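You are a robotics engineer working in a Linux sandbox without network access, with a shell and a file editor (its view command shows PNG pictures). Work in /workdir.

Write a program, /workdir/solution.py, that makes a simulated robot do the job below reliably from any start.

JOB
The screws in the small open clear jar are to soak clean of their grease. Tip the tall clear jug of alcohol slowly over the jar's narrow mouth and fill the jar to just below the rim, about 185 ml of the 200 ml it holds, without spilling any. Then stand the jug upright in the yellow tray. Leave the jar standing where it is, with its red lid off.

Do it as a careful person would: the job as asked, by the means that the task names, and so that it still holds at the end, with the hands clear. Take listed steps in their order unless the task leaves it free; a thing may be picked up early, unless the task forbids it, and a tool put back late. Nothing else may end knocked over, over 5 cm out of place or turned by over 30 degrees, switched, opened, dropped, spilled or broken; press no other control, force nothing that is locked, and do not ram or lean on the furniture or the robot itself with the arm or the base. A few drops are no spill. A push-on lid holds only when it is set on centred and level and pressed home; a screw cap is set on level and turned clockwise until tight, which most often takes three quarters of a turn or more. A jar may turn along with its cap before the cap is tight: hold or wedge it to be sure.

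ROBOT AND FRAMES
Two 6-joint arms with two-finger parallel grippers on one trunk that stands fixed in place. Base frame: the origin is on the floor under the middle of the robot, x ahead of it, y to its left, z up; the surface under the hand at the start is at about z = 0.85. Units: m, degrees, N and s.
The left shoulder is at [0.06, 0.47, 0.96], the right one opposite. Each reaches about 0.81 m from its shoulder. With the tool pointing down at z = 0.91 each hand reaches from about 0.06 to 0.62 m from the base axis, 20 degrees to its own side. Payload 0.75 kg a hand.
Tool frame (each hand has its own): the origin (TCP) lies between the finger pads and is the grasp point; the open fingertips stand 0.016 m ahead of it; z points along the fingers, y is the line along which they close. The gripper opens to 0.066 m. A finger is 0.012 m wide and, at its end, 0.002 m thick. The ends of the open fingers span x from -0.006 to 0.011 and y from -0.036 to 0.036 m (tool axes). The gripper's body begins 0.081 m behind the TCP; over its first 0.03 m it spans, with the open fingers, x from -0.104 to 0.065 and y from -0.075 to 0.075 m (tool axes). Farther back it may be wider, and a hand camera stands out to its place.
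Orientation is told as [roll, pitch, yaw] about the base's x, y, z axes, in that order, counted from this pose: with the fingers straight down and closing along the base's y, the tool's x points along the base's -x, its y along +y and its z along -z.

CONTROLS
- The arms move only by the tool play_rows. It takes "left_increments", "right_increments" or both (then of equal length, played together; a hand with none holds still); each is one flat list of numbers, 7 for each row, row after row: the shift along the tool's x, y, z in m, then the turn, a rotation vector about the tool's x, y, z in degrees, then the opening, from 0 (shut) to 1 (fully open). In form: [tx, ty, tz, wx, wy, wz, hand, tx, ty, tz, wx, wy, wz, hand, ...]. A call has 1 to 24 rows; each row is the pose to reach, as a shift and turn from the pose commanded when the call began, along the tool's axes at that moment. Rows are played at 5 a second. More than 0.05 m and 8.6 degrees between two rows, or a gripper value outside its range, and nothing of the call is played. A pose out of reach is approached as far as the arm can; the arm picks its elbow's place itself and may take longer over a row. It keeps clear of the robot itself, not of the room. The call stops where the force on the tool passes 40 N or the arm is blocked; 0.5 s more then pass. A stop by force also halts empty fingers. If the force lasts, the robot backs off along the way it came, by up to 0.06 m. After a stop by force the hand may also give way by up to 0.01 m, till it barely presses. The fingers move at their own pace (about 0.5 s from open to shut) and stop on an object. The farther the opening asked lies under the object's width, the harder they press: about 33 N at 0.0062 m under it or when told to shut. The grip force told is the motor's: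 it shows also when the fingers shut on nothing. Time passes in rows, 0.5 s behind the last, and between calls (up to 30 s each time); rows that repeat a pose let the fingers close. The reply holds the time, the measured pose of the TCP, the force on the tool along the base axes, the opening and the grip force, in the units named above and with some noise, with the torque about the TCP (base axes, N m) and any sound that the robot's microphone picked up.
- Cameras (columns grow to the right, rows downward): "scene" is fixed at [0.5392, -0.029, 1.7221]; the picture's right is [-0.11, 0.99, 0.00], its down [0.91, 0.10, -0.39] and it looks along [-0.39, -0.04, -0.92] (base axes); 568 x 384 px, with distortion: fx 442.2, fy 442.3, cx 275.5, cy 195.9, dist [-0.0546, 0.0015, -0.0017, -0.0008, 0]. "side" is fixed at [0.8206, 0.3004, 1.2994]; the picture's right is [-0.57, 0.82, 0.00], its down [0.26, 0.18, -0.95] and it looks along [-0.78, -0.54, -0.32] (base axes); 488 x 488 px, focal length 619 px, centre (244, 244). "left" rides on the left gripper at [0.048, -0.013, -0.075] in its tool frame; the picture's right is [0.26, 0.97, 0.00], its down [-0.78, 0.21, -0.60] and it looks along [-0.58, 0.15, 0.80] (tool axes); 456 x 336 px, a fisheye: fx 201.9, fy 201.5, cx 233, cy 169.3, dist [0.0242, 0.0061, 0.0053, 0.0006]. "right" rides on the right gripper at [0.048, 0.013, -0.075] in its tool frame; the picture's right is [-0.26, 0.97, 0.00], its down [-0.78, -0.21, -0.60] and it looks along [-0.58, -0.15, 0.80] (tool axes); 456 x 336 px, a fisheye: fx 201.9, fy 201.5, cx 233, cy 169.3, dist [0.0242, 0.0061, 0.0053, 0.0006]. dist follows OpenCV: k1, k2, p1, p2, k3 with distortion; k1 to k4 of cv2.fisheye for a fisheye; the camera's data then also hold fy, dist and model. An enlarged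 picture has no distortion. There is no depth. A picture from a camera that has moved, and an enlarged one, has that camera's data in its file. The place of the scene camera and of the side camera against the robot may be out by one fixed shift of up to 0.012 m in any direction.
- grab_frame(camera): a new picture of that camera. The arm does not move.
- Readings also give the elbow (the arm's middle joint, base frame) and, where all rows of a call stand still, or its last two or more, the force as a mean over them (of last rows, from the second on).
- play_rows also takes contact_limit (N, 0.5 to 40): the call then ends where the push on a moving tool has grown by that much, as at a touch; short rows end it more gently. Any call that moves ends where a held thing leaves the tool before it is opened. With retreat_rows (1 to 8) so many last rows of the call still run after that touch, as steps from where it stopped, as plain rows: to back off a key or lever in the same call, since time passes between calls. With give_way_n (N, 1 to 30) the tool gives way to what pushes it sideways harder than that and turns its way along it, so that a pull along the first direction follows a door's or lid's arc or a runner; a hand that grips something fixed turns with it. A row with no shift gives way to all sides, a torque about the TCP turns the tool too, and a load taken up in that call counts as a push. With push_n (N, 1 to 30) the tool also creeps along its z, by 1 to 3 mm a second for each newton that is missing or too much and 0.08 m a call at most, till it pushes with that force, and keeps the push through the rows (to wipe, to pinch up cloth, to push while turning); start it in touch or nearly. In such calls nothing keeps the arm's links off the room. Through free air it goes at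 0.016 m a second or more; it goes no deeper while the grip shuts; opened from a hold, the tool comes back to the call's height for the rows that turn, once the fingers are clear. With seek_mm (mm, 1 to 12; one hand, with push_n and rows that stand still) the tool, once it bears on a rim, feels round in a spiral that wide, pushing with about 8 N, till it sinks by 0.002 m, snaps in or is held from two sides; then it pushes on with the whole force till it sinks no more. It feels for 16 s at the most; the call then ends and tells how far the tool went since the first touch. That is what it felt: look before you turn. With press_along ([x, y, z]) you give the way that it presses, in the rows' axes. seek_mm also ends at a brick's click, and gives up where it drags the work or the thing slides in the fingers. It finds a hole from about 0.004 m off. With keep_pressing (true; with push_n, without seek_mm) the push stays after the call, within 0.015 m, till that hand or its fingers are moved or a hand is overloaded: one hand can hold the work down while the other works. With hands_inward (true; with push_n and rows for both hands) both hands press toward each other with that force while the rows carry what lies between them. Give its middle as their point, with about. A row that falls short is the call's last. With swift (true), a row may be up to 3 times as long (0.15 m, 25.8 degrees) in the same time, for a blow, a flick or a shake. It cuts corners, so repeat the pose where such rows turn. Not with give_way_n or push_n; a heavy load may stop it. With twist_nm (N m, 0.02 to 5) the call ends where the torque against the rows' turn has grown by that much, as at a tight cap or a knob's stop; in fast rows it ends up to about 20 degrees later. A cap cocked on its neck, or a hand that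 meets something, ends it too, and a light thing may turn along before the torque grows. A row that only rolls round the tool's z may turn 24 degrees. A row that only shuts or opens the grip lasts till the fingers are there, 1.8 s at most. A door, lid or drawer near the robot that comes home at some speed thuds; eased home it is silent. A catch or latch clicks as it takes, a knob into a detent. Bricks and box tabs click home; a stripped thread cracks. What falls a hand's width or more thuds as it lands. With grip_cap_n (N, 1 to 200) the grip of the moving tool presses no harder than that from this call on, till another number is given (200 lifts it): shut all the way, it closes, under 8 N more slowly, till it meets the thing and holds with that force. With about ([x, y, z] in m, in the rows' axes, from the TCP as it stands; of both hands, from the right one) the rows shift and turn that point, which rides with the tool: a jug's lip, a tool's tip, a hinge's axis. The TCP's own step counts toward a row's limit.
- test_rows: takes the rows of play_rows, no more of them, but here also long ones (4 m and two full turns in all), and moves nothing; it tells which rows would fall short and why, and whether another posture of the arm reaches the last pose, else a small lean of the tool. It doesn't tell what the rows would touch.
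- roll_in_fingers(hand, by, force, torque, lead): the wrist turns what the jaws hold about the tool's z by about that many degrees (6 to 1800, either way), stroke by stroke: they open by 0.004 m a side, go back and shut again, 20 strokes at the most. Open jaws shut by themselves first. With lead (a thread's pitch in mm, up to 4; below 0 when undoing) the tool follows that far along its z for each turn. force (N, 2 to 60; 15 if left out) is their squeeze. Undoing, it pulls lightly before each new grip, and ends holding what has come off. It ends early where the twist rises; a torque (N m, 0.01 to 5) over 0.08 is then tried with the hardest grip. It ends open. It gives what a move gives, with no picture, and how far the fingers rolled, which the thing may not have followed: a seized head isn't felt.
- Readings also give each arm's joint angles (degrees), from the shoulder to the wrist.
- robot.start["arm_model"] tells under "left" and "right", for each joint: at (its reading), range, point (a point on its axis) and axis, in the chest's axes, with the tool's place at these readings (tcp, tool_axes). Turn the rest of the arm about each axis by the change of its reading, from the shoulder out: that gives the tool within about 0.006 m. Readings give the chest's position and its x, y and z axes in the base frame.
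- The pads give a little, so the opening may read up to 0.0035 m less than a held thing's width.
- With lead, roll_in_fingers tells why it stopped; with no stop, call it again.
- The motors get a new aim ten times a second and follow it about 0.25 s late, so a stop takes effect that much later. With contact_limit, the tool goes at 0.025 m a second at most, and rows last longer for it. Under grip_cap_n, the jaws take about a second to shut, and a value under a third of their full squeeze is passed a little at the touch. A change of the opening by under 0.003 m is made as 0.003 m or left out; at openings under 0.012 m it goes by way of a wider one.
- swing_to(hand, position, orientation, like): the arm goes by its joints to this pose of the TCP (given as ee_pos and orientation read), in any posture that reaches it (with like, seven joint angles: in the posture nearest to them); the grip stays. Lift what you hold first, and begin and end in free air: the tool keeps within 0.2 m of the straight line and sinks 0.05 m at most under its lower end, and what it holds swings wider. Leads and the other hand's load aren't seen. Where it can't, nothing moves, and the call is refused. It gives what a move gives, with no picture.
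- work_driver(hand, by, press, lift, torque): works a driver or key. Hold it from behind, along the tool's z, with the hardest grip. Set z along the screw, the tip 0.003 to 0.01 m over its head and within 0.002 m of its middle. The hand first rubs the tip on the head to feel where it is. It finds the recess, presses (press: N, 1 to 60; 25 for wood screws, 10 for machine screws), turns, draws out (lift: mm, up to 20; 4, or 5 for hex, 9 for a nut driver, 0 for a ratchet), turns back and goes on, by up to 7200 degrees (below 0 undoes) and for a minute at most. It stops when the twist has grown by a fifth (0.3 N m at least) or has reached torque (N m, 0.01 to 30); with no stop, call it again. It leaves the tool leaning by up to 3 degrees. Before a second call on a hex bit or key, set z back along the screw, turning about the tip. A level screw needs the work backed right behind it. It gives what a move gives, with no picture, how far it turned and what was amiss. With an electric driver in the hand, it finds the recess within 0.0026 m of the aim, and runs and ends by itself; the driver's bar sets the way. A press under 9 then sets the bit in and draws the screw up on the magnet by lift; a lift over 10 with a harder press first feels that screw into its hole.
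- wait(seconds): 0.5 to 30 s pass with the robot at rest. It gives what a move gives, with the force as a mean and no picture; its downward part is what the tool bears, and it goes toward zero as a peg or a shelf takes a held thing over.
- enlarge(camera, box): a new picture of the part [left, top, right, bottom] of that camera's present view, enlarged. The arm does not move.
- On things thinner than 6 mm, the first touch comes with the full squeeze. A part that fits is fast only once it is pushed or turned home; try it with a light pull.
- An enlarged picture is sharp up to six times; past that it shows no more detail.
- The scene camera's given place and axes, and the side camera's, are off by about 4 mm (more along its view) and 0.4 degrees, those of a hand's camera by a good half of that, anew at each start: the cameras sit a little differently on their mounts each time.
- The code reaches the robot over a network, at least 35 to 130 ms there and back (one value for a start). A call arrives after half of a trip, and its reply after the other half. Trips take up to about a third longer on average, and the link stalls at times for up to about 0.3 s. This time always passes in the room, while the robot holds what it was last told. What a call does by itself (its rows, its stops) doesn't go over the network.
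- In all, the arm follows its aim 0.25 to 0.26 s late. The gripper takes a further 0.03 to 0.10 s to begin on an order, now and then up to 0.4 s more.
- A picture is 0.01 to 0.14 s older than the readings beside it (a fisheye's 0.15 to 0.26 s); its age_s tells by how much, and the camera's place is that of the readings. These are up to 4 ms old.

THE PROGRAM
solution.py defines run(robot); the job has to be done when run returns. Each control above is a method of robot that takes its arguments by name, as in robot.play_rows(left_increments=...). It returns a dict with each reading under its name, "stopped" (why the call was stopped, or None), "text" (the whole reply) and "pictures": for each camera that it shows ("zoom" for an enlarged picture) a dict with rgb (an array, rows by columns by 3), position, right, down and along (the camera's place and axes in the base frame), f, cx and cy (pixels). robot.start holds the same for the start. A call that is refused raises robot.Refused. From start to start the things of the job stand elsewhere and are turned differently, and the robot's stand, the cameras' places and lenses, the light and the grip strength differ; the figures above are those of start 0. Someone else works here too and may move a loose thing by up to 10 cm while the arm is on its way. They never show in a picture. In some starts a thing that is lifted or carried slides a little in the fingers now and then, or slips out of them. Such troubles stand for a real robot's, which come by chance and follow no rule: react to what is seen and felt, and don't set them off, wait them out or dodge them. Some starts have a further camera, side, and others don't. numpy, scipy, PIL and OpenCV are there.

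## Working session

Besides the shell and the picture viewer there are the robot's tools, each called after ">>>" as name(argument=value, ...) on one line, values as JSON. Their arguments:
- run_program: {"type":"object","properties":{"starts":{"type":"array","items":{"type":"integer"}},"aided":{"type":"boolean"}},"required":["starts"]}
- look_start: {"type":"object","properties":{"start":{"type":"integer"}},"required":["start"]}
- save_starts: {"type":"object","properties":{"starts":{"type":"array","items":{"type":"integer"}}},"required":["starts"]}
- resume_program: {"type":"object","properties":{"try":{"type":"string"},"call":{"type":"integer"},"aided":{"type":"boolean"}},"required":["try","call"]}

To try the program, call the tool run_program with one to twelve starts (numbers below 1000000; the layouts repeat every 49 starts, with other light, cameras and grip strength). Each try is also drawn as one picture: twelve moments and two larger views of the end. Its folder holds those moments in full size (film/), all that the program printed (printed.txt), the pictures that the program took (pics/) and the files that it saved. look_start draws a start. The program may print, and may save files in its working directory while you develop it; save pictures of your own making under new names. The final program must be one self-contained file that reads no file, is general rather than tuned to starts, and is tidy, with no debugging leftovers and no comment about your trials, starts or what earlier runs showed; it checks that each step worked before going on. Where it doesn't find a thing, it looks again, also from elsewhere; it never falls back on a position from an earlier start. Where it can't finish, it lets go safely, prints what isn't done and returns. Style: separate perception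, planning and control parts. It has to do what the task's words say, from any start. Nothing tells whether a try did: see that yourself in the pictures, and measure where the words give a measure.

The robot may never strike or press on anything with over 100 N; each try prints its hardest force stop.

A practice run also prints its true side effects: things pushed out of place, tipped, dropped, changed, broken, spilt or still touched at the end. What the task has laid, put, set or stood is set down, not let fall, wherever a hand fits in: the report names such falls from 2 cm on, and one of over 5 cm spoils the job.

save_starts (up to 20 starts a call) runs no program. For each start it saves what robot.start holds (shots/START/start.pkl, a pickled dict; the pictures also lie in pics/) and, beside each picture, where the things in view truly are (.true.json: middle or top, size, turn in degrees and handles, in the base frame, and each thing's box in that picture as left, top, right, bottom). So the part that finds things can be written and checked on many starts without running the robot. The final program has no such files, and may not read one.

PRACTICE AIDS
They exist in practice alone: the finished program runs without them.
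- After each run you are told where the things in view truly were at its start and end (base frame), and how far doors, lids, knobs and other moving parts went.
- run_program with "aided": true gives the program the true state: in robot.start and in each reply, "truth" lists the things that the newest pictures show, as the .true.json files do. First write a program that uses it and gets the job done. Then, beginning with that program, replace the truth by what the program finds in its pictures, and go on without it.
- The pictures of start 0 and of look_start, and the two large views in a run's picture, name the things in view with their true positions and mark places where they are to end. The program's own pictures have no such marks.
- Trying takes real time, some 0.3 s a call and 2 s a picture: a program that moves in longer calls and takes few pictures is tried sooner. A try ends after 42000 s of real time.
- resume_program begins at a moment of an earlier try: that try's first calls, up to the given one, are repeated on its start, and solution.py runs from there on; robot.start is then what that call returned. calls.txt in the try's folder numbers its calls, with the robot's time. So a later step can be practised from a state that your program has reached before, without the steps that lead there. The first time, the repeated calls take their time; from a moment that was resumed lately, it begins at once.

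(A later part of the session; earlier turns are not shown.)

```bash
cd /workdir; cat src/e_*.py src/f_*.py
```

```text
# ================================================================ planning: the arms

ROWS_PER_SECOND, ROWS_PER_CALL = 5, 24
PARK_JOINTS = np.radians([0, -20, 90, 0, 110, 0])
PLAN_EASE, LEAST_EASE = 10.0, 3.0
MACHINES_X = 0.71

# Balls (x, y, z, radius) in the tool frame that together enclose a hand, and the radius of a forearm.
HAND_BALLS = np.array([[0, 0.025, -0.005, 0.022], [0, -0.025, -0.005, 0.022], [0, 0.04, -0.05, 0.035],
                       [0, -0.04, -0.05, 0.035], [0, 0.045, -0.105, 0.04], [0, -0.045, -0.105, 0.04],
                       [0.055, 0, -0.085, 0.025], [-0.06, 0, -0.11, 0.035], [-0.11, 0, -0.125, 0.05],
                       [0, 0, -0.16, 0.05]])
FOREARM_R = 0.05
ARM_RADII = np.append(HAND_BALLS[:, 3], [FOREARM_R] * 4)


class Linkage:
    """Closed-form kinematics of one arm, for one pose or many.

    The joints, in radians, are waist, shoulder, elbow, forearm roll, wrist bend and wrist twist.
    """

    def __init__(self, start, name):
        model = start["arm_model"][name]
        points = np.array(model["point"])
        self.name, self.side = name, 1 if name == "left" else -1
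        self.shoulder = np.array(start["chest position"]) + points[1]
        self.upper, self.fore = norm(points[3] - points[1]), norm(points[5] - points[3])
        self.hand = norm(np.array(model["tcp"]) - points[5])
        self.camera = np.array([0.048, -0.013 * self.side, -0.075])

    def wrist(self, T):
        return origin(T) - self.hand * axis_of(T)

    def waist(self, T):
        return azimuth(self.wrist(T) - self.shoulder)

    @staticmethod
    def limbs(waist, shoulder, elbow):
        """The directions of the upper arm, the forearm and the elbow's axis."""
        out = heading(np.degrees(waist))
        upper, fore = (np.sin(a)[..., None] * out + np.cos(a)[..., None] * UP for a in (shoulder, shoulder + elbow))
        return upper, fore, np.cross(UP, out)

    def joints(self, T):
        d = self.wrist(T) - self.shoulder
        waist = np.arctan2(d[..., 1], d[..., 0])
        elbow = np.arccos(np.clip((dot(d, d) - self.upper ** 2 - self.fore ** 2) / (2 * self.upper * self.fore), -1, 1))
        shoulder = np.arccos(unit(d)[..., 2]) - np.arctan2(self.fore * np.sin(elbow),
                                                           self.upper + self.fore * np.cos(elbow))
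        _, fore, across = self.limbs(waist, shoulder, elbow)
        y, z = T[..., :3, 1], axis_of(T)
        hinge = unit(np.cross(fore, z))
        return np.stack([waist, shoulder, elbow, np.arctan2(dot(np.cross(across, hinge), fore), dot(across, hinge)),
                         np.arccos(np.clip(dot(fore, z), -1, 1)),
                         np.arctan2(dot(np.cross(hinge, y), z), dot(hinge, y))], -1)

    def tool(self, q):
        upper, fore, across = self.limbs(q[..., 0], q[..., 1], q[..., 2])
        roll, bend, twist = q[..., 3:4], q[..., 4:5], q[..., 5:6]
        hinge = np.cos(roll) * across + np.sin(roll) * np.cross(fore, across)
        z = np.cos(bend) * fore + np.sin(bend) * np.cross(hinge, fore)
        y = np.cos(twist) * hinge + np.sin(twist) * np.cross(z, hinge)
        return pose(np.stack([np.cross(y, z), y, z], -1),
                    self.shoulder + self.upper * upper + self.fore * fore + self.hand * z)

    def balls(self, T):
        """The centres of the balls that enclose hand and forearm; their radii are ARM_RADII."""
        q = self.joints(T)
        fore = self.limbs(q[..., 0], q[..., 1], q[..., 2])[1]
        back = np.linspace(0, 0.8, 4)[:, None] * self.fore
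        return np.concatenate([apply(T, HAND_BALLS[:, :3]), self.wrist(T)[..., None, :] - back * fore[..., None, :]], -2)

    def ease(self, T):
        """How far a pose stays inside the arm's reach and short of the machines, in degrees or units of 2 mm.

        An arm that is almost straight counts as out of reach: there its own friction reads as a large force.
        """
        waist, shoulder, elbow, roll, bend, twist = np.moveaxis(np.degrees(self.joints(T)), -1, 0)
        front = (apply(T, HAND_BALLS[:, :3])[..., 0] + HAND_BALLS[:, 3]).max(-1)
        return np.min([1.5 * (elbow - 32), 150 - elbow, 2 * (69 - shoulder), shoulder + 50, 124 - bend, bend - 8,
                       160 - abs(roll), 165 - abs(twist), 130 - abs(waist), 500 * (MACHINES_X + 0.02 - front)], 0)

    def by_joints(self, A, B, count=40):
        """The way from one pose to another with all joints moving evenly."""
        return self.tool(np.linspace(self.joints(A), self.joints(B), count))

    def drawn_back(self, T, degrees):
        """A pose raised by swinging the wrist up about the shoulder, which needs no more reach."""
        d = self.wrist(T) - self.shoulder
        return shifted(T, turn(np.cross(d, UP), degrees) @ d - d)


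def ball_gap(a, radii_a, b, radii_b):
    """The least gap between two sets of balls."""
    return (norm(a[..., :, None, :] - b[..., None, :, :]) - radii_a[:, None] - radii_b).min((-1, -2))


# ================================================================ planning: holding and carrying the jug

YAWS = np.arange(-180.0, 180.0, 10.0)
FINGERS_CLEAR = 0.026
JUG_HULL = np.vstack([cylinder_points([(-0.5 * JUG_HEIGHT, JUG_RIM_R), (-JUG_HEIGHT, JUG_FOOT_R)]), -JUG_HEIGHT * UP])
JUG_BALLS, JUG_BALL_RADII = np.outer([-0.02, -0.06, -0.10], UP), np.full(3, 0.045)


def jug_pose(lip, yaw, tilt, up=UP):
    """The jug with its lip at a point, tipped by tilt towards the direction yaw. Its x axis points at the lip."""
    R = turn_onto(UP, up) @ turn(UP, yaw) @ turn([0, 1, 0], tilt)
    return pose(R, lip - JUG_RIM_R * R[..., :, 0])


def lip_of(jug, up):
    """The lowest point of the tipped jug's rim."""
    return origin(jug) + JUG_RIM_R * unit(dot(axis_of(jug), up) * axis_of(jug) - up)


def facing(ring, jug):
    """The ring's pose, turned about its axis till x points the way the jug is tipped."""
    up = axis_of(ring)
    aside = unit(np.cross(up, axis_of(jug)))
    return pose(np.column_stack([np.cross(aside, up), aside, up]), origin(ring))


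def lip_state(ring, jug):
    """How far the lip lies ahead of, beside and above the ring's centre, and the jug's tilt."""
    up = axis_of(ring)
    return np.append(apply(inverse(facing(ring, jug)), lip_of(jug, up)), angle_between(up, axis_of(jug)))


def ring_for(state, jug, up):
    """The ring's pose that puts the jug into a lip state, with its axis as near to up as that allows."""
    up = turn(np.cross(axis_of(jug), up), state[3]) @ axis_of(jug)
    ring = facing(standing(np.zeros(3), up), jug)
    return shifted(ring, lip_of(jug, up) - apply(ring, state[:3]))


def jar_gap(jug, jar):
    """The gap between the jug and the jar whose ring is centred at jar."""
    p = apply(inverse(jug), JAR_POINTS + jar)
    beside = norm(p[..., :2]) - JUG_RIM_R - JUG_TAPER * p[..., 2]
    beyond = np.maximum(p[..., 2], -JUG_HEIGHT - p[..., 2])
    outside = np.hypot(np.maximum(beside, 0), np.maximum(beyond, 0))
    return (outside + np.minimum(np.maximum(beside, beyond), 0)).min(-1)


class Grip:
    """How an arm holds the jug: held is the jug's pose in the tool frame, up is the vertical as that arm reads it."""

    def __init__(self, links, held, up=UP):
        self.links, self.held, self.up = links, held, up

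    @classmethod
    def pinch(cls, links, lean, surface=0.054, up=UP):
        """A pinch on the wall as deep as it stays dry, with the jug on the side that the hand's camera sees best.

        Leaning the fingers along the wall gains reach, but holds less steadily.
        """
        depth = float(np.clip(surface - 0.020, 0.018, 0.034 - 0.0003 * lean))
        x, y = links.side * np.array([0, 1.0, 0]), links.side * np.array([1.0, 0, 0])
        R = turn([0, 1, 0], -np.degrees(JUG_TAPER)) @ np.column_stack([x, y, -UP]) @ turn([0, 1, 0], -lean)
        radius = JUG_RIM_R - JUG_WALL / 2 - JUG_TAPER * depth
        pads = 0.004 + 0.4 * depth * np.tan(np.radians(lean))
        return cls(links, inverse(pose(R, [-radius, 0, -depth] - pads * x)), up)

    def skewed(self, skew):
        """The same hold, with the lip this far round the rim from the point opposite the fingers."""
        opposite = azimuth(self.links.side * self.held[1, :3])
        return Grip(self.links, self.held @ pose(turn(UP, opposite + skew), np.zeros(3)), self.up)

    def depth(self):
        """How far below the rim the fingers hold."""
        return float(-origin(inverse(self.held))[2])

    def tool(self, jug):
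        return jug @ inverse(self.held)

    def ease(self, jug):
        return self.links.ease(self.tool(jug))

    def balls(self, jug):
        """Centres and radii of balls that enclose the arm and the jug."""
        return (np.concatenate([self.links.balls(self.tool(jug)), apply(jug, JUG_BALLS)], -2),
                np.append(ARM_RADII, JUG_BALL_RADII))

    def stand(self, places):
        """For each place of its rim's centre, the standing jug's pose that this grip reaches best, and the ease."""
        places = np.atleast_2d(places)
        jugs = pose(turn_onto(UP, self.up) @ turn(UP, YAWS), places[:, None])
        tools = self.tool(jugs)
        ease = np.minimum(self.links.ease(tools), self.links.ease(shifted(tools, (self.depth() + FINGERS_CLEAR) * UP)))
        best = (np.minimum(ease, 25) - np.abs(self.links.joints(tools)[..., 5])).argmax(1)
        return jugs[np.arange(len(places)), best], ease[np.arange(len(places)), best]

    def stance(self, jug):
        """The wrist's place with the jug's yaw, tilt and roll."""
        angles = Rotation.from_matrix(turn_onto(self.up, UP) @ jug[:3, :3]).as_euler("ZYX", degrees=True)
        return np.append(self.links.wrist(self.tool(jug)), angles)

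    def jug_at(self, stances):
        R = Rotation.from_euler("ZYX", stances[..., 3:].reshape(-1, 3), degrees=True).as_matrix()
        R = turn_onto(UP, self.up) @ R.reshape(stances.shape[:-1] + (3, 3)) @ self.held[:3, :3].T
        return pose(R, stances[..., :3] + self.links.hand * R[..., :, 2]) @ self.held


def reaching_pinch(links, lean, surface, jug):
    """The pinch on a standing jug with the least lean, from a given one on, that is within reach; or None."""
    for more in (0, 4, 8, 12):
        grip = Grip.pinch(links, lean + more, surface)
        if links.ease(shifted(grip.tool(jug), np.outer([0, grip.depth() + FINGERS_CLEAR], UP))).min() > 2:
            return grip
    return None


def plan_carry(grip, start, goal, jar, headroom, other_arm):
    """Tool poses that take the held jug between two poses clear of the bench, the jar and the other arm, or None.

    headroom(jugs) tells how much lower the jug could safely be. The way is a cubic curve, improved by random trials,
    that keeps the jug as low and as upright as it can: that is where a slip does least harm.
    """
    a, b = grip.stance(start), grip.stance(goal)
    twists = np.degrees([grip.links.joints(grip.tool(jug))[5] for jug in (start, goal)])
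    expected = wrapped(grip.links.waist(grip.tool(goal)) - grip.links.waist(grip.tool(start))) - twists[1] + twists[0]
    b[3] = a[3] + expected + wrapped(b[3] - a[3] - expected)

    def along(inner, samples):
        s = np.linspace(0, 1, samples)[:, None]
        return grip.jug_at((1 - s) ** 3 * a + 3 * s * (1 - s) * (np.hstack([1 - s, s]) @ inner) + s ** 3 * b)

    def short_of(values, wanted, slack):
        """By how much each way falls below what is wanted, or below what its ends allow."""
        return np.maximum(min(wanted, values[0, 0] - slack, values[0, -1] - slack) - values.min(1), 0)

    random, count, best = np.random.default_rng(0), 160, np.linspace(a, b, 4)[1:3]
    for spread in (1.0, 1.0, 0.5, 0.3, 0.15):
        sizes = np.linspace(0, spread, count)[:, None, None] * np.append([0.16] * 3, 0.7 * np.abs(b - a)[3:])
        inner = best + random.uniform(-1, 1, (count, 2, 6)) * sizes
        inner[..., 3:] = np.clip(inner[..., 3:], np.minimum(a, b)[3:], np.maximum(a, b)[3:])
        jugs = along(inner, 25)
        ease = grip.ease(jugs)
        faults = (short_of(ease, LEAST_EASE, 0.5) / 500 + short_of(headroom(jugs), 0.0, 0.001) +
                  short_of(jar_gap(jugs, jar), 0.03, 0.002) +
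                  short_of(ball_gap(*grip.balls(jugs), other_arm, ARM_RADII), 0.03, 0.005))
        feet = apply(jugs, -JUG_HEIGHT * UP)
        harm = feet[:, 1:, 2] - TABLE_Z + 0.001 * angle_between(axis_of(jugs[:, 1:]), grip.up)
        steps = np.diff(feet, axis=1)
        cost = ((norm(steps) * (1 + 25 * harm)).sum(1) + 2 * norm(np.diff(steps, axis=1)).sum(1) +
                0.02 * short_of(ease, 2 * PLAN_EASE, 0.0) + 100 * faults)
        best, fault = inner[cost.argmin()], faults[cost.argmin()]
    return grip.tool(along(best, 80)) if fault < 0.003 else None


# ================================================================ planning: the pour

STAGE_TILT, LAST_TILT = 28.0, 82.0
STAGE_FOOT_Z = TABLE_Z + JAR_HEIGHT + 0.022
WALL_CLEARANCE = 0.003
AIM_AFTER_BRIM, AIM_AHEAD = [2.0, 7.0], [0.001, -0.003]
LINE_UP = ((5.5, 0.008), (3.5, 0.0))
ONSET_RATE, ONSET_TILT, TIP_RATE = 8.0, 3.0, 4.0
CUT_OFF = eased(4)
CUT_OFF_TILT, CUT_OFF_RISE = 11.0, 0.004
FLOW_PER_SQUARE_DEGREE, CLING_TILT = 1.2, 1.8
SKEW_COSTS = {0: 0.0, 20: 0.1, -20: 0.1, 35: 0.35, -35: 0.35, 50: 0.8, -50: 0.8}


def pouring_pose(ring, yaw, tilt, brim, raised=0.0):
    """The jug at a tilt over the jar, its wall just clear of the jar's rim.

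    brim is the tilt at which the liquid first reaches the lip. The first thin flow clings to the wall and runs
    back along it, a full flow leaps forward, so the lip starts beyond the mouth's middle and then draws back.
    """
    up, tilt = axis_of(ring), np.asarray(tilt, float)
    ahead = np.interp(tilt - brim, AIM_AFTER_BRIM, AIM_AHEAD)
    slope = np.radians(90 - tilt) - JUG_TAPER
    height = RING_TO_MOUTH + (JAR_NECK_R + ahead) * np.tan(slope) + WALL_CLEARANCE / np.cos(slope) + raised
    lip = origin(ring) + ahead[..., None] * (heading(yaw) @ turn_onto(UP, up).T) + height[..., None] * up
    return jug_pose(lip, yaw, tilt, up)


def portion_tilts(start, brim, peak):
    """The jug's tilt in each row of one portion: up to the peak, or as far as one call gets, and back.

    A mere trickle breaks up into spray, so the flow is started and cut off promptly and kept steady in between.
    """
    flowing = np.clip(brim + ONSET_TILT, start, peak)
    times = np.cumsum([0, (flowing - start) / ONSET_RATE, (peak - flowing) / TIP_RATE])
    duration = min(times[-1], (ROWS_PER_CALL - len(CUT_OFF)) / ROWS_PER_SECOND)
    rows = max(2, round(duration * ROWS_PER_SECOND))
    tilts = np.interp(np.linspace(0, duration, rows + 1)[1:], times, [start, flowing, peak])
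    return np.append(tilts, tilts[-1] - CUT_OFF_TILT * CUT_OFF)


def poured(volume, tilts):
    """Millilitres that leave the jug along rows of tilts: its lip is a weir, with the head given by the tilt."""
    left, steps = volume, 4
    for tilt in np.interp(np.arange(0.5 / steps, len(tilts) - 1, 1 / steps), np.arange(len(tilts)), tilts):
        head = max(tilt - tilt_holding(left), CLING_TILT)
        left -= FLOW_PER_SQUARE_DEGREE * (head ** 2 - CLING_TILT ** 2) / (steps * ROWS_PER_SECOND)
    return volume - left


def plan_portion(ring, yaw, volume, start, wanted):
    """The jug's pose in each row of a portion of so many millilitres."""
    brim = tilt_holding(volume)
    low, high = max(start, brim), LAST_TILT + 2
    for _ in range(12):
        peak = (low + high) / 2
        tilts = portion_tilts(start, brim, peak)
        low, high = (peak, high) if poured(volume, [start, *tilts]) < wanted else (low, peak)
    back = np.append(np.zeros(len(tilts) - len(CUT_OFF)), CUT_OFF)
    return pouring_pose(ring, yaw, tilts, brim + (tilts - brim) * back, CUT_OFF_RISE * back)


def approach_pose(ring, yaw, brim):
    """The jug over the jar, not yet pouring, with room for what is not yet known precisely."""
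    return pouring_pose(ring, yaw, brim - 7, brim, 0.022)


def stage_pose(grip, jar, yaw):
    """Where the slightly tipped jug waits: above the jar's height and as near to the jar as the arm reaches."""
    lip = jar - 0.03 * heading(yaw)
    lip[2] = STAGE_FOOT_Z + JUG_HEIGHT * np.cos(np.radians(STAGE_TILT))
    inwards = heading(azimuth(grip.links.shoulder - jar))
    jugs = jug_pose(lip + np.arange(0, 0.2, 0.01)[:, None] * inwards, yaw, STAGE_TILT, grip.up)
    return jugs[np.minimum(grip.ease(jugs), PLAN_EASE + 4).argmax()]


def watching_poses(links, jar, yaw):
    """Tool poses, each with a cost, from which the other hand sees the jar's neck and the jug from the side.

    The hand is upside down, so that its camera lies low, and looks through the gap between its open fingers.
    """
    bearing, distance, pitch = mesh([-130, -115, -100, -85, -70, -55, 55, 70, 85, 100, 115, 130],
                                    [0.23, 0.27, 0.31, 0.35, 0.39], [10, 18, 26]).T
    back = np.cos(np.radians(16)) * heading(yaw + bearing) + np.sin(np.radians(16)) * UP
    eyes = jar + 0.015 * UP + distance[:, None] * back
    sight = unit(jar + 0.015 * UP - 0.03 * heading(yaw) - eyes) @ turn(UP, -8 * links.side).T
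    y = unit(np.cross(UP, sight))
    z = (turn(y, pitch) @ sight[:, :, None])[..., 0]
    R = np.stack([np.cross(y, z), y, z], -1)
    cost = 0.4 * ((np.abs(bearing) - 90) / 30) ** 2 + 4 * (distance - 0.23) + 0.015 * (pitch - 10)
    return pose(R, eyes - R @ links.camera), cost


def plan_watch(links, grip, jugs, jar, yaw):
    """The best pose for the watching hand while the jug goes through these poses, with its cost; or None."""
    poses, cost = watching_poses(links, jar, yaw)
    balls, radii = grip.balls(jugs)
    eyes = apply(poses, links.camera)
    sight = np.linspace(jar + 0.01 * UP, eyes, 12, axis=1)
    hand = len(HAND_BALLS)
    usable = ((links.ease(poses) >= PLAN_EASE) &
              (ball_gap(links.balls(poses)[:, None], ARM_RADII, balls, radii).min(1) > 0.035) &
              (ball_gap(sight[:, None], np.zeros(12), balls[:, :hand], radii[:hand]).min(1) > 0.005))
    for i in sorted(np.flatnonzero(usable), key=lambda i: cost[i]):
        way = links.balls(links.by_joints(links.tool(PARK_JOINTS), poses[i], 14))
        if ball_gap(way, ARM_RADII, balls[0], radii).min() > 0.03 and (way[..., 2] - ARM_RADII).min() > TABLE_Z + 0.09:
            return poses[i], cost[i]
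    return None


class PourPlan:
    def __init__(self, cost, yaw, skew, stage, watch):
        self.cost, self.yaw, self.skew, self.stage, self.watch = cost, yaw, skew, stage, watch


def plan_pour(grip, watcher, jar, brim, room, least_ease, failed_yaws=()):
    """The best direction in which to pour with this grip, or None. room(points) tells how free the bench is."""
    ring, tilts = standing(jar, grip.up), np.linspace(brim - 3, LAST_TILT, 8)
    jugs = np.array([[approach_pose(ring, yaw, brim), *pouring_pose(ring, yaw, tilts, brim)] for yaw in YAWS])
    costs = []
    for skew, skew_cost in SKEW_COSTS.items():
        tools = grip.skewed(skew).tool(jugs)
        ease = grip.links.ease(tools).min(1)
        joint_steps = np.degrees(np.abs(np.diff(grip.links.joints(tools[:, 1:]), axis=1))).max((1, 2))
        costs.append(np.where(ease >= least_ease, skew_cost + 0.06 * np.maximum(20 - ease, 0), np.inf) +
                     0.25 * np.maximum(joint_steps / (tilts[1] - tilts[0]) - 1.3, 0) ** 2)
    crowded = np.maximum(1 - room(apply(jugs[:, 1], [JUG_FOOT_R, 0, -JUG_HEIGHT])) / 0.035, 0)
    failures = sum(np.abs(wrapped(YAWS - failed)) < 15 for failed in failed_yaws)
    skews, costs = np.array(list(SKEW_COSTS))[np.argmin(costs, 0)], np.min(costs, 0) + 1.2 * crowded + 2 * failures
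    best = None
    for i in np.argsort(costs):
        if costs[i] < (best.cost if best else np.inf):
            skewed = grip.skewed(skews[i])
            stage = stage_pose(skewed, jar, YAWS[i])
            watch = plan_watch(watcher, skewed, np.array([stage, *jugs[i, ::2]]), jar, YAWS[i])
            if watch and (best is None or costs[i] + watch[1] < best.cost):
                best = PourPlan(costs[i] + watch[1], YAWS[i], skews[i], stage, watch[0])
    return best


# ================================================================ planning: which hand does what

TAKING_COSTS = {0: 0.0, 10: 0.1, 20: 0.3, 30: 1.0, 38: 4.0}
POURING_COSTS = {0: 0.0, 10: 0.2, 20: 1.4}
STEADY_LEAN, RELAY_COST = 22, 1.3
LOW_LIFT, HIGH_LIFT = 0.022, 0.052


class Bench:
    """Where things stand: the centres of the jug's rim and the jar's ring, the tray's pose and the clutter."""

    def __init__(self, jug, jar, tray, clutter, overview):
        self.jug, self.jar, self.tray, self.clutter, self.overview = jug, jar, tray, clutter, overview

    def in_tray(self, place, margin):
        """Whether the jug, standing at a place, keeps this far from the tray's sides."""
        return bool((np.abs(apply(inverse(self.tray), place)[:2]) < TRAY_HALF - JUG_FOOT_R - margin).all())

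    def headroom(self, jugs):
        """How much lower the carried jug could be: it may pass low over bare bench top, higher over the rest."""
        points = apply(jugs, JUG_HULL)
        beside_tray = (np.abs((points - origin(self.tray)) @ self.tray[:3, :2]) - TRAY_HALF).max(-1)
        lift = np.interp(np.minimum(self.clutter.room(points), beside_tray), [0.012, 0.03], [HIGH_LIFT, LOW_LIFT])
        return (points[..., 2] - TABLE_Z - lift).min(-1)

    def free_spots(self):
        """Places (of the jug's rim) on bare bench top where the jug may be stood for a while, each with a cost."""
        spots = mesh(np.arange(0.32, 0.58, 0.015), np.arange(-0.45, 0.46, 0.015), [TABLE_Z + JUG_HEIGHT])
        room = np.minimum(self.clutter.room(spots), norm((spots - self.jar)[:, :2]) - JAR_BODY_R - 0.015)
        free = room > JUG_FOOT_R + 0.016
        return spots[free], 30 * np.maximum(0.072 - room[free], 0)


def tray_spots(tray):
    """Places (of the jug's rim) for the jug standing in the tray, each with a cost."""
    shifts = mesh(np.linspace(-0.04, 0.04, 9), [-0.01, 0, 0.01], [JUG_HEIGHT + TRAY_FLOOR - TRAY_HEIGHT])
    return apply(tray, shifts), 4 * np.abs(shifts[:, 0]) + 30 * np.abs(shifts[:, 1])


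def strain(ease):
    """What it costs to take or stand the jug with so little ease."""
    return np.where(ease >= LEAST_EASE, 0.02 * np.maximum(20 - ease, 0) + 0.4 * np.maximum(PLAN_EASE - ease, 0), np.inf)


def best_stand(grip, spots, costs):
    """The jug's pose at the cheapest spot that the grip reaches, or None."""
    if not len(spots):
        return None
    jugs, ease = grip.stand(spots)
    costs = costs + strain(ease)
    return jugs[costs.argmin()] if np.isfinite(costs.min()) else None


class Leg:
    """One trip of the jug in one hand: whether it pours on the way, and whether it ends in the tray.

    If it does not, spot_costs tells how good each of the bench's free spots is for the legs that follow.
    """

    def __init__(self, cost, name, lean, pours, to_tray, spot_costs):
        self.cost, self.name, self.lean = cost, name, lean
        self.pours, self.to_tray, self.spot_costs = pours, to_tray, spot_costs


def plan_leg(linkages, bench, brim, filled, failures):
    """The first leg of the cheapest way to finish the job, handing the jug over on the bench if need be; or None.

    failures counts, for a hand with its lean, how often taking or pouring went wrong before.
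    """
    spots, spot_costs = bench.free_spots()
    places = np.vstack([bench.jug, spots])
    spot_costs = np.append(np.inf, spot_costs + RELAY_COST)
    in_tray, tray_costs = tray_spots(bench.tray)
    choices, taking, leaving, placing, pouring = [], [], [], [], []
    for links, other in (linkages, linkages[::-1]):
        for lean in TAKING_COSTS:
            grip, lifted, plan = Grip.pinch(links, lean), Grip.pinch(links, min(lean, STEADY_LEAN)), None
            choices.append((links.name, lean))
            taking.append(strain(grip.stand(places)[1]) + TAKING_COSTS[lean] + 0.7 * failures["take", links.name, lean])
            leaving.append(strain(lifted.stand(places)[1]))
            placing.append((tray_costs + strain(lifted.stand(in_tray)[1])).min())
            if lean in POURING_COSTS and not filled:
                plan = plan_pour(grip, other, bench.jar, brim, bench.clutter.room, LEAST_EASE + 4)
            pouring.append(plan.cost + POURING_COSTS[lean] + 2 * failures["pour", links.name, lean] if plan else np.inf)

    def with_relays(direct):
        """The least cost of going on from each hold, at once or by way of spots, and that from each spot."""
        onward = direct
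        for _ in range(3):
            from_spot = spot_costs + (taking + onward[:, None]).min(0)
            onward = np.minimum(direct, (leaving + from_spot).min(1))
        return onward, from_spot[1:]

    ending, to_finish = with_relays(np.array(placing))
    onward, to_pour = (ending, to_finish) if filled else with_relays(pouring + ending)
    costs = np.array(taking)[:, 0] + onward
    i = costs.argmin()
    if not np.isfinite(costs[i]):
        return None
    pours = pouring[i] + ending[i] <= onward[i]
    last = filled or pours
    return Leg(costs[i], *choices[i], pours, last and placing[i] <= ending[i], to_finish if last else to_pour)
```

```bash
cd /workdir; cat src/g_*.py src/h_*.py src/i_*.py
```

```text
# ================================================================ control: one arm

TOOL_DOWN = np.diag([-1.0, 1.0, -1.0])

# How far each joint trails its command under load (sag) and friction (play); both grow with the wrist's reach.
JOINT_SAG, SAG_PER_METRE = np.radians([[0, 1.3, -0.75, 0, 0, 0], [0, -4.8, 1.7, 0, 0, 0]])
JOINT_PLAY, PLAY_PER_METRE = np.radians([[0.2, 0.37, 0.42, 0.35, 0.33, 0.33], [0, 1.75, 0, 0, 0, 0]])


class Setback(Exception):
    """A step did not work out; the job is taken up again from a fresh look at the bench."""


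class Stop(Setback):
    """A move ended early because of the force on the tool."""


class Slip(Setback):
    """The jug slid in the fingers or left them."""


def stretches(path, speed, rate):
    """Cuts a dense path into eased runs of rows, one for each call; speed and rate of turn are peak values."""
    distance, angle = separation(path[:-1], path[1:])
    times = np.append(0, np.cumsum(np.maximum(distance / speed, angle / rate) + 1e-9))
    rows = np.pi / 2 * ROWS_PER_SECOND * times[-1]
    calls = int(rows // ROWS_PER_CALL) + 1
    for call in range(calls):
        wanted = (call + eased(max(2, int(rows / calls) + 1))) / calls * times[-1]
        places = np.minimum(np.interp(wanted, times, np.arange(len(path))), len(path) - 1 - 1e-6)
        yield [blend(path[int(i)], path[int(i) + 1], [i % 1])[0] for i in places]


def take_picture(robot, camera):
    return View(robot.grab_frame(camera=camera)["pictures"][camera])


def enlarge(robot, camera, view, point, reach):
    """An enlarged picture of what lies round a point, for a camera that has not moved since it took view."""
    return View(robot.enlarge(camera=camera, box=view.box_around(point, reach))["pictures"]["zoom"])


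class Arm:
    """Moves one arm along tool poses, leading each joint by what its friction and load hold back."""

    def __init__(self, robot, name):
        self.robot, self.name = robot, name
        self.links = Linkage(robot.start, name)
        self.opening, self.stopped = 1.0, False
        self.take_reading(robot.start)
        self.mount = inverse(View(robot.start["pictures"][name]).pose()) @ self.pose
        self.command, self.sag = self.pose, JOINT_SAG

    def take_reading(self, reply):
        R = Rotation.from_euler("xyz", reply[self.name + "_orientation"], degrees=True).as_matrix()
        self.pose = pose(R @ TOOL_DOWN, reply[self.name + "_ee_pos"])
        self.gap = reply[self.name + "_finger_gap"]

    def look(self):
        view = take_picture(self.robot, self.name)
        self.pose = view.pose() @ self.mount
        return view

    def play(self, commands):
        """Sends one command a row."""
        steps = inverse(self.command) @ np.array(commands)
        rows = np.column_stack([origin(steps), Rotation.from_matrix(steps[:, :3, :3]).as_rotvec(degrees=True),
                                np.full(len(steps), self.opening)])
        try:
            reply = self.robot.play_rows(**{self.name + "_increments": rows.ravel().tolist()})
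        except self.robot.Refused as refusal:
            raise Setback(f"a move of the {self.name} arm was refused ({refusal})") from None
        self.take_reading(reply)
        self.stopped = bool(reply["stopped"])
        if self.stopped:
            self.command = self.pose
            raise Stop(f"the {self.name} arm was stopped ({reply['stopped']})")
        self.command = commands[-1]

    def drag(self, T):
        """Each joint's sag and play at a tool pose."""
        reach = norm((self.links.wrist(T) - self.links.shoulder)[:2])
        return self.sag + reach * SAG_PER_METRE, JOINT_PLAY + reach * PLAY_PER_METRE

    def lead(self, poses):
        """The commands under which the tool should pass through these poses, and each joint's last sense."""
        held = self.links.joints(self.pose)
        offset = self.links.joints(self.command) - held
        commands, sense = [], np.zeros(6)
        for T in poses:
            wanted, (sag, play) = self.links.joints(T), self.drag(T)
            moving = np.abs(wanted - held) > np.radians(0.06)
            sense = np.where(moving, np.sign(wanted - held), sense)
            aim = np.where(sense != 0, sag + sense * play, offset)
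            offset = offset + np.clip(aim - offset, -np.radians(1.5), np.radians(1.5))
            held = np.where(moving, wanted, held)
            commands.append(self.links.tool(held + offset))
        return commands, sense

    def follow(self, poses, in_free_air=True):
        """Plays one pose a row; in free air, it learns each joint's sag from how far it trails its command."""
        before = self.links.joints(self.pose)
        commands, sense = self.lead(poses)
        self.play(commands)
        if in_free_air:
            now, (sag, play) = self.links.joints(self.pose), self.drag(self.pose)
            lag = self.links.joints(self.command) - now - sag
            slid = (np.abs(now - before) > np.radians(0.15)) & (sense != 0)
            self.sag = self.sag + 0.7 * (lag - np.where(slid, sense * play, np.clip(lag, -play, play)))

    def glide(self, path, speed, rate):
        for poses in stretches(path, speed, rate):
            self.follow(poses)

    def move(self, T, speed=0.08, rate=20.0):
        self.glide(np.array([self.pose, T]), speed, rate)

    def swing(self, T):
        self.glide(self.links.by_joints(self.pose, T), 0.17, 32.0)

    def recover(self):
        """After a stop far out, raises the shoulder and then bends the elbow: singly, they read as less force."""
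        if self.stopped and np.degrees(self.links.joints(self.pose)[2]) < 45:
            for shoulder, elbow in ((-11, -2), (1, 10)):
                change = np.outer(np.linspace(0, 1, 20), np.radians([0, shoulder, elbow, 0, 0, 0]))
                wrists = self.links.wrist(self.links.tool(self.links.joints(self.pose) + change))
                self.glide(pose(self.pose[:3, :3], origin(self.pose) + wrists - wrists[0]), 0.05, 20.0)

    def park(self):
        self.recover()
        parked = self.links.tool(PARK_JOINTS)
        if separation(self.pose, parked)[0] > 0.04:
            self.swing(parked)

    def set_opening(self, *openings):
        for self.opening in openings:
            self.play([self.command] * 3)
# ================================================================ control: looking over the bench

JAR_FOUND, JUG_FOUND, TRAY_FOUND = 0.6, 0.5, 0.6
LOOKOUTS = np.radians([[-30, -10, 70, 0, 115, -30], [-60, 10, 50, 0, 115, -60]])


def find_jar(view, closer):
    """The centre of the jar's ring, or None. closer(point, reach) gives an enlarged picture."""
    fits = [fit_ring(view, standing(place), 0.008, *view.doubt()) for place in jar_candidates(view)]
    for ring, share in sorted(fits, key=lambda fit: -fit[1])[:2]:
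        if share > 0.3:
            ring, share = fit_ring(closer(origin(ring), 0.06), ring, 0.006, *view.doubt())
            if share > JAR_FOUND:
                return view.at_height(origin(ring), TABLE_Z + RING_HEIGHT)
    return None


def find_jug(view, closer, hints):
    """The centre of the standing jug's rim, or None. hints are places where it was last stood."""
    fits = [fit_jug(view, standing(place), 0.025, *view.doubt()) for place in [*hints, *jug_candidates(view)]]
    for jug, quality in sorted(fits, key=lambda fit: -fit[1])[:3]:
        if quality > 0.3:
            jug = standing(view.at_height(origin(jug), TABLE_Z + JUG_HEIGHT))
            jug, quality = fit_jug(closer(origin(jug) - 0.05 * UP, 0.09), jug, 0.012, *view.doubt())
            if quality > JUG_FOUND:
                return view.at_height(origin(jug), TABLE_Z + JUG_HEIGHT)
    return None


def viewpoints(robot, arms):
    """Names cameras one after another: the fixed ones, then those on the hands, each brought over the bench."""
    yield "scene"
    if "side" in robot.start["pictures"]:
        yield "side"
    for arm in arms:
        mirror = np.array([arm.links.side, 1, 1, 1, 1, arm.links.side])
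        for joints in LOOKOUTS:
            arm.swing(arm.links.tool(joints * mirror))
            yield arm.name
        arm.park()


def survey(robot, arms, hints):
    """Finds the jug, the jar and the tray with the arms out of the way."""
    for arm in arms:
        arm.park()
    jug = jar = tray = overview = None
    for camera in viewpoints(robot, arms):
        view = take_picture(robot, camera)
        overview = overview or view

        def closer(point, reach):
            return enlarge(robot, camera, view, point, reach)

        jar = find_jar(view, closer) if jar is None else jar
        jug = find_jug(view, closer, hints) if jug is None else jug
        if tray is None:
            tray, share = find_tray(view)
            tray = tray if share > TRAY_FOUND else None
        missing = [name for name, found in (("jug", jug), ("jar", jar), ("tray", tray)) if found is None]
        if not missing:
            for arm in arms:
                arm.park()
            return Bench(jug, jar, tray, Clutter(overview, jug, jar), overview)
    raise Setback("no camera shows the " + " or the ".join(missing))
# ================================================================ control: the jug in a hand

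OPEN, HALF_SHUT, SHUT = 0.7, 0.3, 0.0
STANDING_FIT, HELD_FIT = 0.45, 0.36
LEAST_GAP, LEAST_DEPTH = 0.001, 0.013
VOLUME_MARGIN = 4.0


class Carrier:
    """One arm picking up, carrying and setting down the jug.

    An arm's readings are a little off, so it works in its own frame: offset takes the bench's places there.
    """

    def __init__(self, arm, other, bench):
        self.arm, self.other, self.bench = arm, other, bench
        self.grip, self.quality, self.pinched, self.round_wall = None, 1.0, False, False
        self.offset, self.up_at_zero_waist, self.volume = np.zeros(3), UP, None

    def holding(self):
        return self.pinched and self.arm.gap > LEAST_GAP

    def jug(self):
        return self.arm.pose @ self.grip.held

    def up_at(self, tool):
        """The vertical as the arm reads it near a tool pose: its errors turn with the waist."""
        return turn(UP, self.arm.links.waist(tool)) @ self.up_at_zero_waist

    def headroom(self, jugs):
        return self.bench.headroom(shifted(jugs, -self.offset))

    def hovering(self, jug):
        """The jug's pose straight above another, as low as it may be carried there."""
        return shifted(jug, -self.headroom(jug) * UP)

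    def sight_standing(self, jug, reach, lean):
        view = self.arm.look()
        jug, quality = fit_jug(view, jug, reach, reach, lean)
        if quality < STANDING_FIT:
            raise Setback("the jug is not where it stood")
        return view, jug

    def reach_for(self, lean):
        """Brings the open fingers above the jug's wall, and measures how much the jug holds."""
        arm, links = self.arm, self.arm.links
        self.grip = Grip.pinch(links, lean)
        jug = self.grip.stand(self.bench.jug)[0][0]
        arm.opening = OPEN
        arm.swing(links.drawn_back(self.grip.tool(jug), 13))
        view, jug = self.sight_standing(jug, 0.035, 0.1)
        surfaces = [jug_surface(view, jug)]
        self.grip = reaching_pinch(links, lean, surfaces[0][0], jug)
        if self.grip is None:
            raise Setback("the jug is out of reach")
        arm.move(shifted(self.grip.tool(jug), (self.grip.depth() + FINGERS_CLEAR) * axis_of(jug)))
        view, jug = self.sight_standing(jug, 0.012, 0.05)
        surfaces.append(jug_surface(view, jug))
        depths, clearness = np.array(surfaces).T
        self.volume = jug_volume(depths[clearness > 0.55 * clearness.max()].mean()) + VOLUME_MARGIN
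        self.grip.up, self.offset = axis_of(jug), origin(jug) - self.bench.jug
        self.up_at_zero_waist = turn(UP, -links.waist(arm.pose)) @ axis_of(jug)
        return jug

    def pinch(self, jug):
        """Lowers the fingers round the standing jug's wall and closes them."""
        self.round_wall = True
        for _ in range(3):
            self.arm.move(self.grip.tool(jug), 0.05)
            _, jug = self.sight_standing(jug, 0.006, 0.02)
            if separation(self.arm.pose, self.grip.tool(jug))[0] < 0.003:
                break
        self.grip = Grip(self.arm.links, inverse(self.arm.pose) @ jug, self.grip.up)
        self.arm.set_opening(HALF_SHUT, SHUT)
        self.pinched = True
        self.check_hold()

    def rise(self):
        """Lifts the jug till it is high enough to be carried."""
        for _ in range(3):
            if self.headroom(self.jug()) > -0.003:
                break
            self.arm.move(self.grip.tool(self.hovering(self.jug())), 0.04)
            self.track()

    def pick_up(self, lean):
        self.pinch(self.reach_for(lean))
        self.rise()
        self.check_hold()

    def track(self):
        """Takes note of how the jug sits in the fingers, and returns the picture that shows it."""
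        if not self.holding():
            raise Slip("the jug is no longer in the fingers")
        view = self.arm.look()
        jug, quality = refine_jug(view, [self.jug()])
        if quality < self.quality - 0.05:
            jug, quality = search_held_jug(view, self.jug(), origin(self.arm.pose))
        if quality > HELD_FIT:
            self.grip.held, self.quality = inverse(self.arm.pose) @ jug, quality
        return view

    def check_hold(self):
        view = self.track()
        if self.grip.depth() < LEAST_DEPTH:
            raise Slip("the jug has slid too far in the fingers")
        return view

    def carry(self, goal, checked=True):
        """Takes the jug to a pose, looking at it after each stretch; after a slide, the way is planned anew."""
        for _ in range(5):
            held = self.grip.held
            path = plan_carry(self.grip, self.jug(), goal, self.bench.jar + self.offset, self.headroom,
                              self.other.links.balls(self.other.pose))
            if path is None:
                raise Setback("there is no free way for the jug")
            for poses in stretches(path, 0.11, 22.0):
                self.arm.follow(poses)
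                self.check_hold() if checked else self.track()
                if separation(held, self.grip.held)[0] > 0.008:
                    break
            if separation(self.arm.pose, path[-1])[0] < 0.02:
                return
            self.rise()
        raise Setback("the jug does not get to its place")

    def standing_at(self, spots, costs):
        """The jug's pose, in this arm's frame, at the best of the bench's spots that it reaches."""
        jug = best_stand(self.grip, spots + self.offset, costs)
        if jug is None:
            raise Setback("there is no place for the jug within reach")
        self.grip.up = self.up_at(self.grip.tool(jug))
        return pose(turn_onto(axis_of(jug), self.grip.up) @ jug[:3, :3], origin(jug))

    def to_spot(self, costs=None, checked=True):
        """Carries the jug over a free spot of the bench, by default a near one."""
        spots, crowding = self.bench.free_spots()
        if costs is None:
            costs = crowding + 8 * norm(spots + self.offset - origin(self.jug()))
        jug = self.standing_at(spots, costs)
        self.carry(self.hovering(jug), checked)
        return jug

    def tray_moved(self):
        """Looks whether the tray has been moved, and takes its new place if that shows well enough."""
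        view = take_picture(self.arm.robot, "scene")
        if newly_yellow(self.bench.overview, view) < 0.0008:
            return False
        self.bench.overview = view
        self.bench.tray, share = find_tray(view)
        if share < 0.8:
            raise Setback("the tray is not where it stood")
        return True

    def to_tray(self):
        """Carries the jug over the tray."""
        self.tray_moved()
        for _ in range(3):
            jug = self.standing_at(*tray_spots(self.bench.tray))
            self.carry(self.hovering(jug), checked=False)
            if not self.tray_moved():
                return jug
        raise Setback("the tray does not stay in its place")

    def lower(self, up):
        """Lowers the jug in small steps till the arm trails because the jug stands."""
        arm, start, step = self.arm, self.arm.pose, 0.005
        for depth in np.arange(step, 0.06, step):
            before, aim = arm.pose, shifted(start, -depth * up)
            try:
                arm.follow(blend(shifted(aim, step * up), aim, np.arange(1, 4) / 3), in_free_air=False)
            except Stop:
                if depth < 0.012:
                    raise
                arm.move(before, 0.03)
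                return
            trail, progress = (origin(arm.pose) - origin(aim)) @ up, (origin(before) - origin(arm.pose)) @ up
            if trail > 1.2 * step and progress < step / 2:
                return
        raise Setback("the jug does not come to stand")

    def set_down(self, jug):
        """Stands the jug from above a standing pose, lets go and returns its place on the bench."""
        self.arm.move(self.grip.tool(shifted(jug, 0.016 * axis_of(jug))), 0.05)
        self.track()
        self.lower(axis_of(jug))
        place = origin(self.jug()) - self.offset
        self.let_go()
        return place

    def let_go(self):
        """Opens the fingers, unless the jug has left them, and draws them up out of the jug."""
        arm = self.arm
        if self.holding():
            arm.set_opening(0.15, OPEN)
        self.pinched = False
        arm.move(shifted(arm.pose, (self.grip.depth() + FINGERS_CLEAR) * self.grip.up), 0.05)
        self.round_wall = False
        arm.move(arm.links.drawn_back(arm.pose, 8), 0.12)
```

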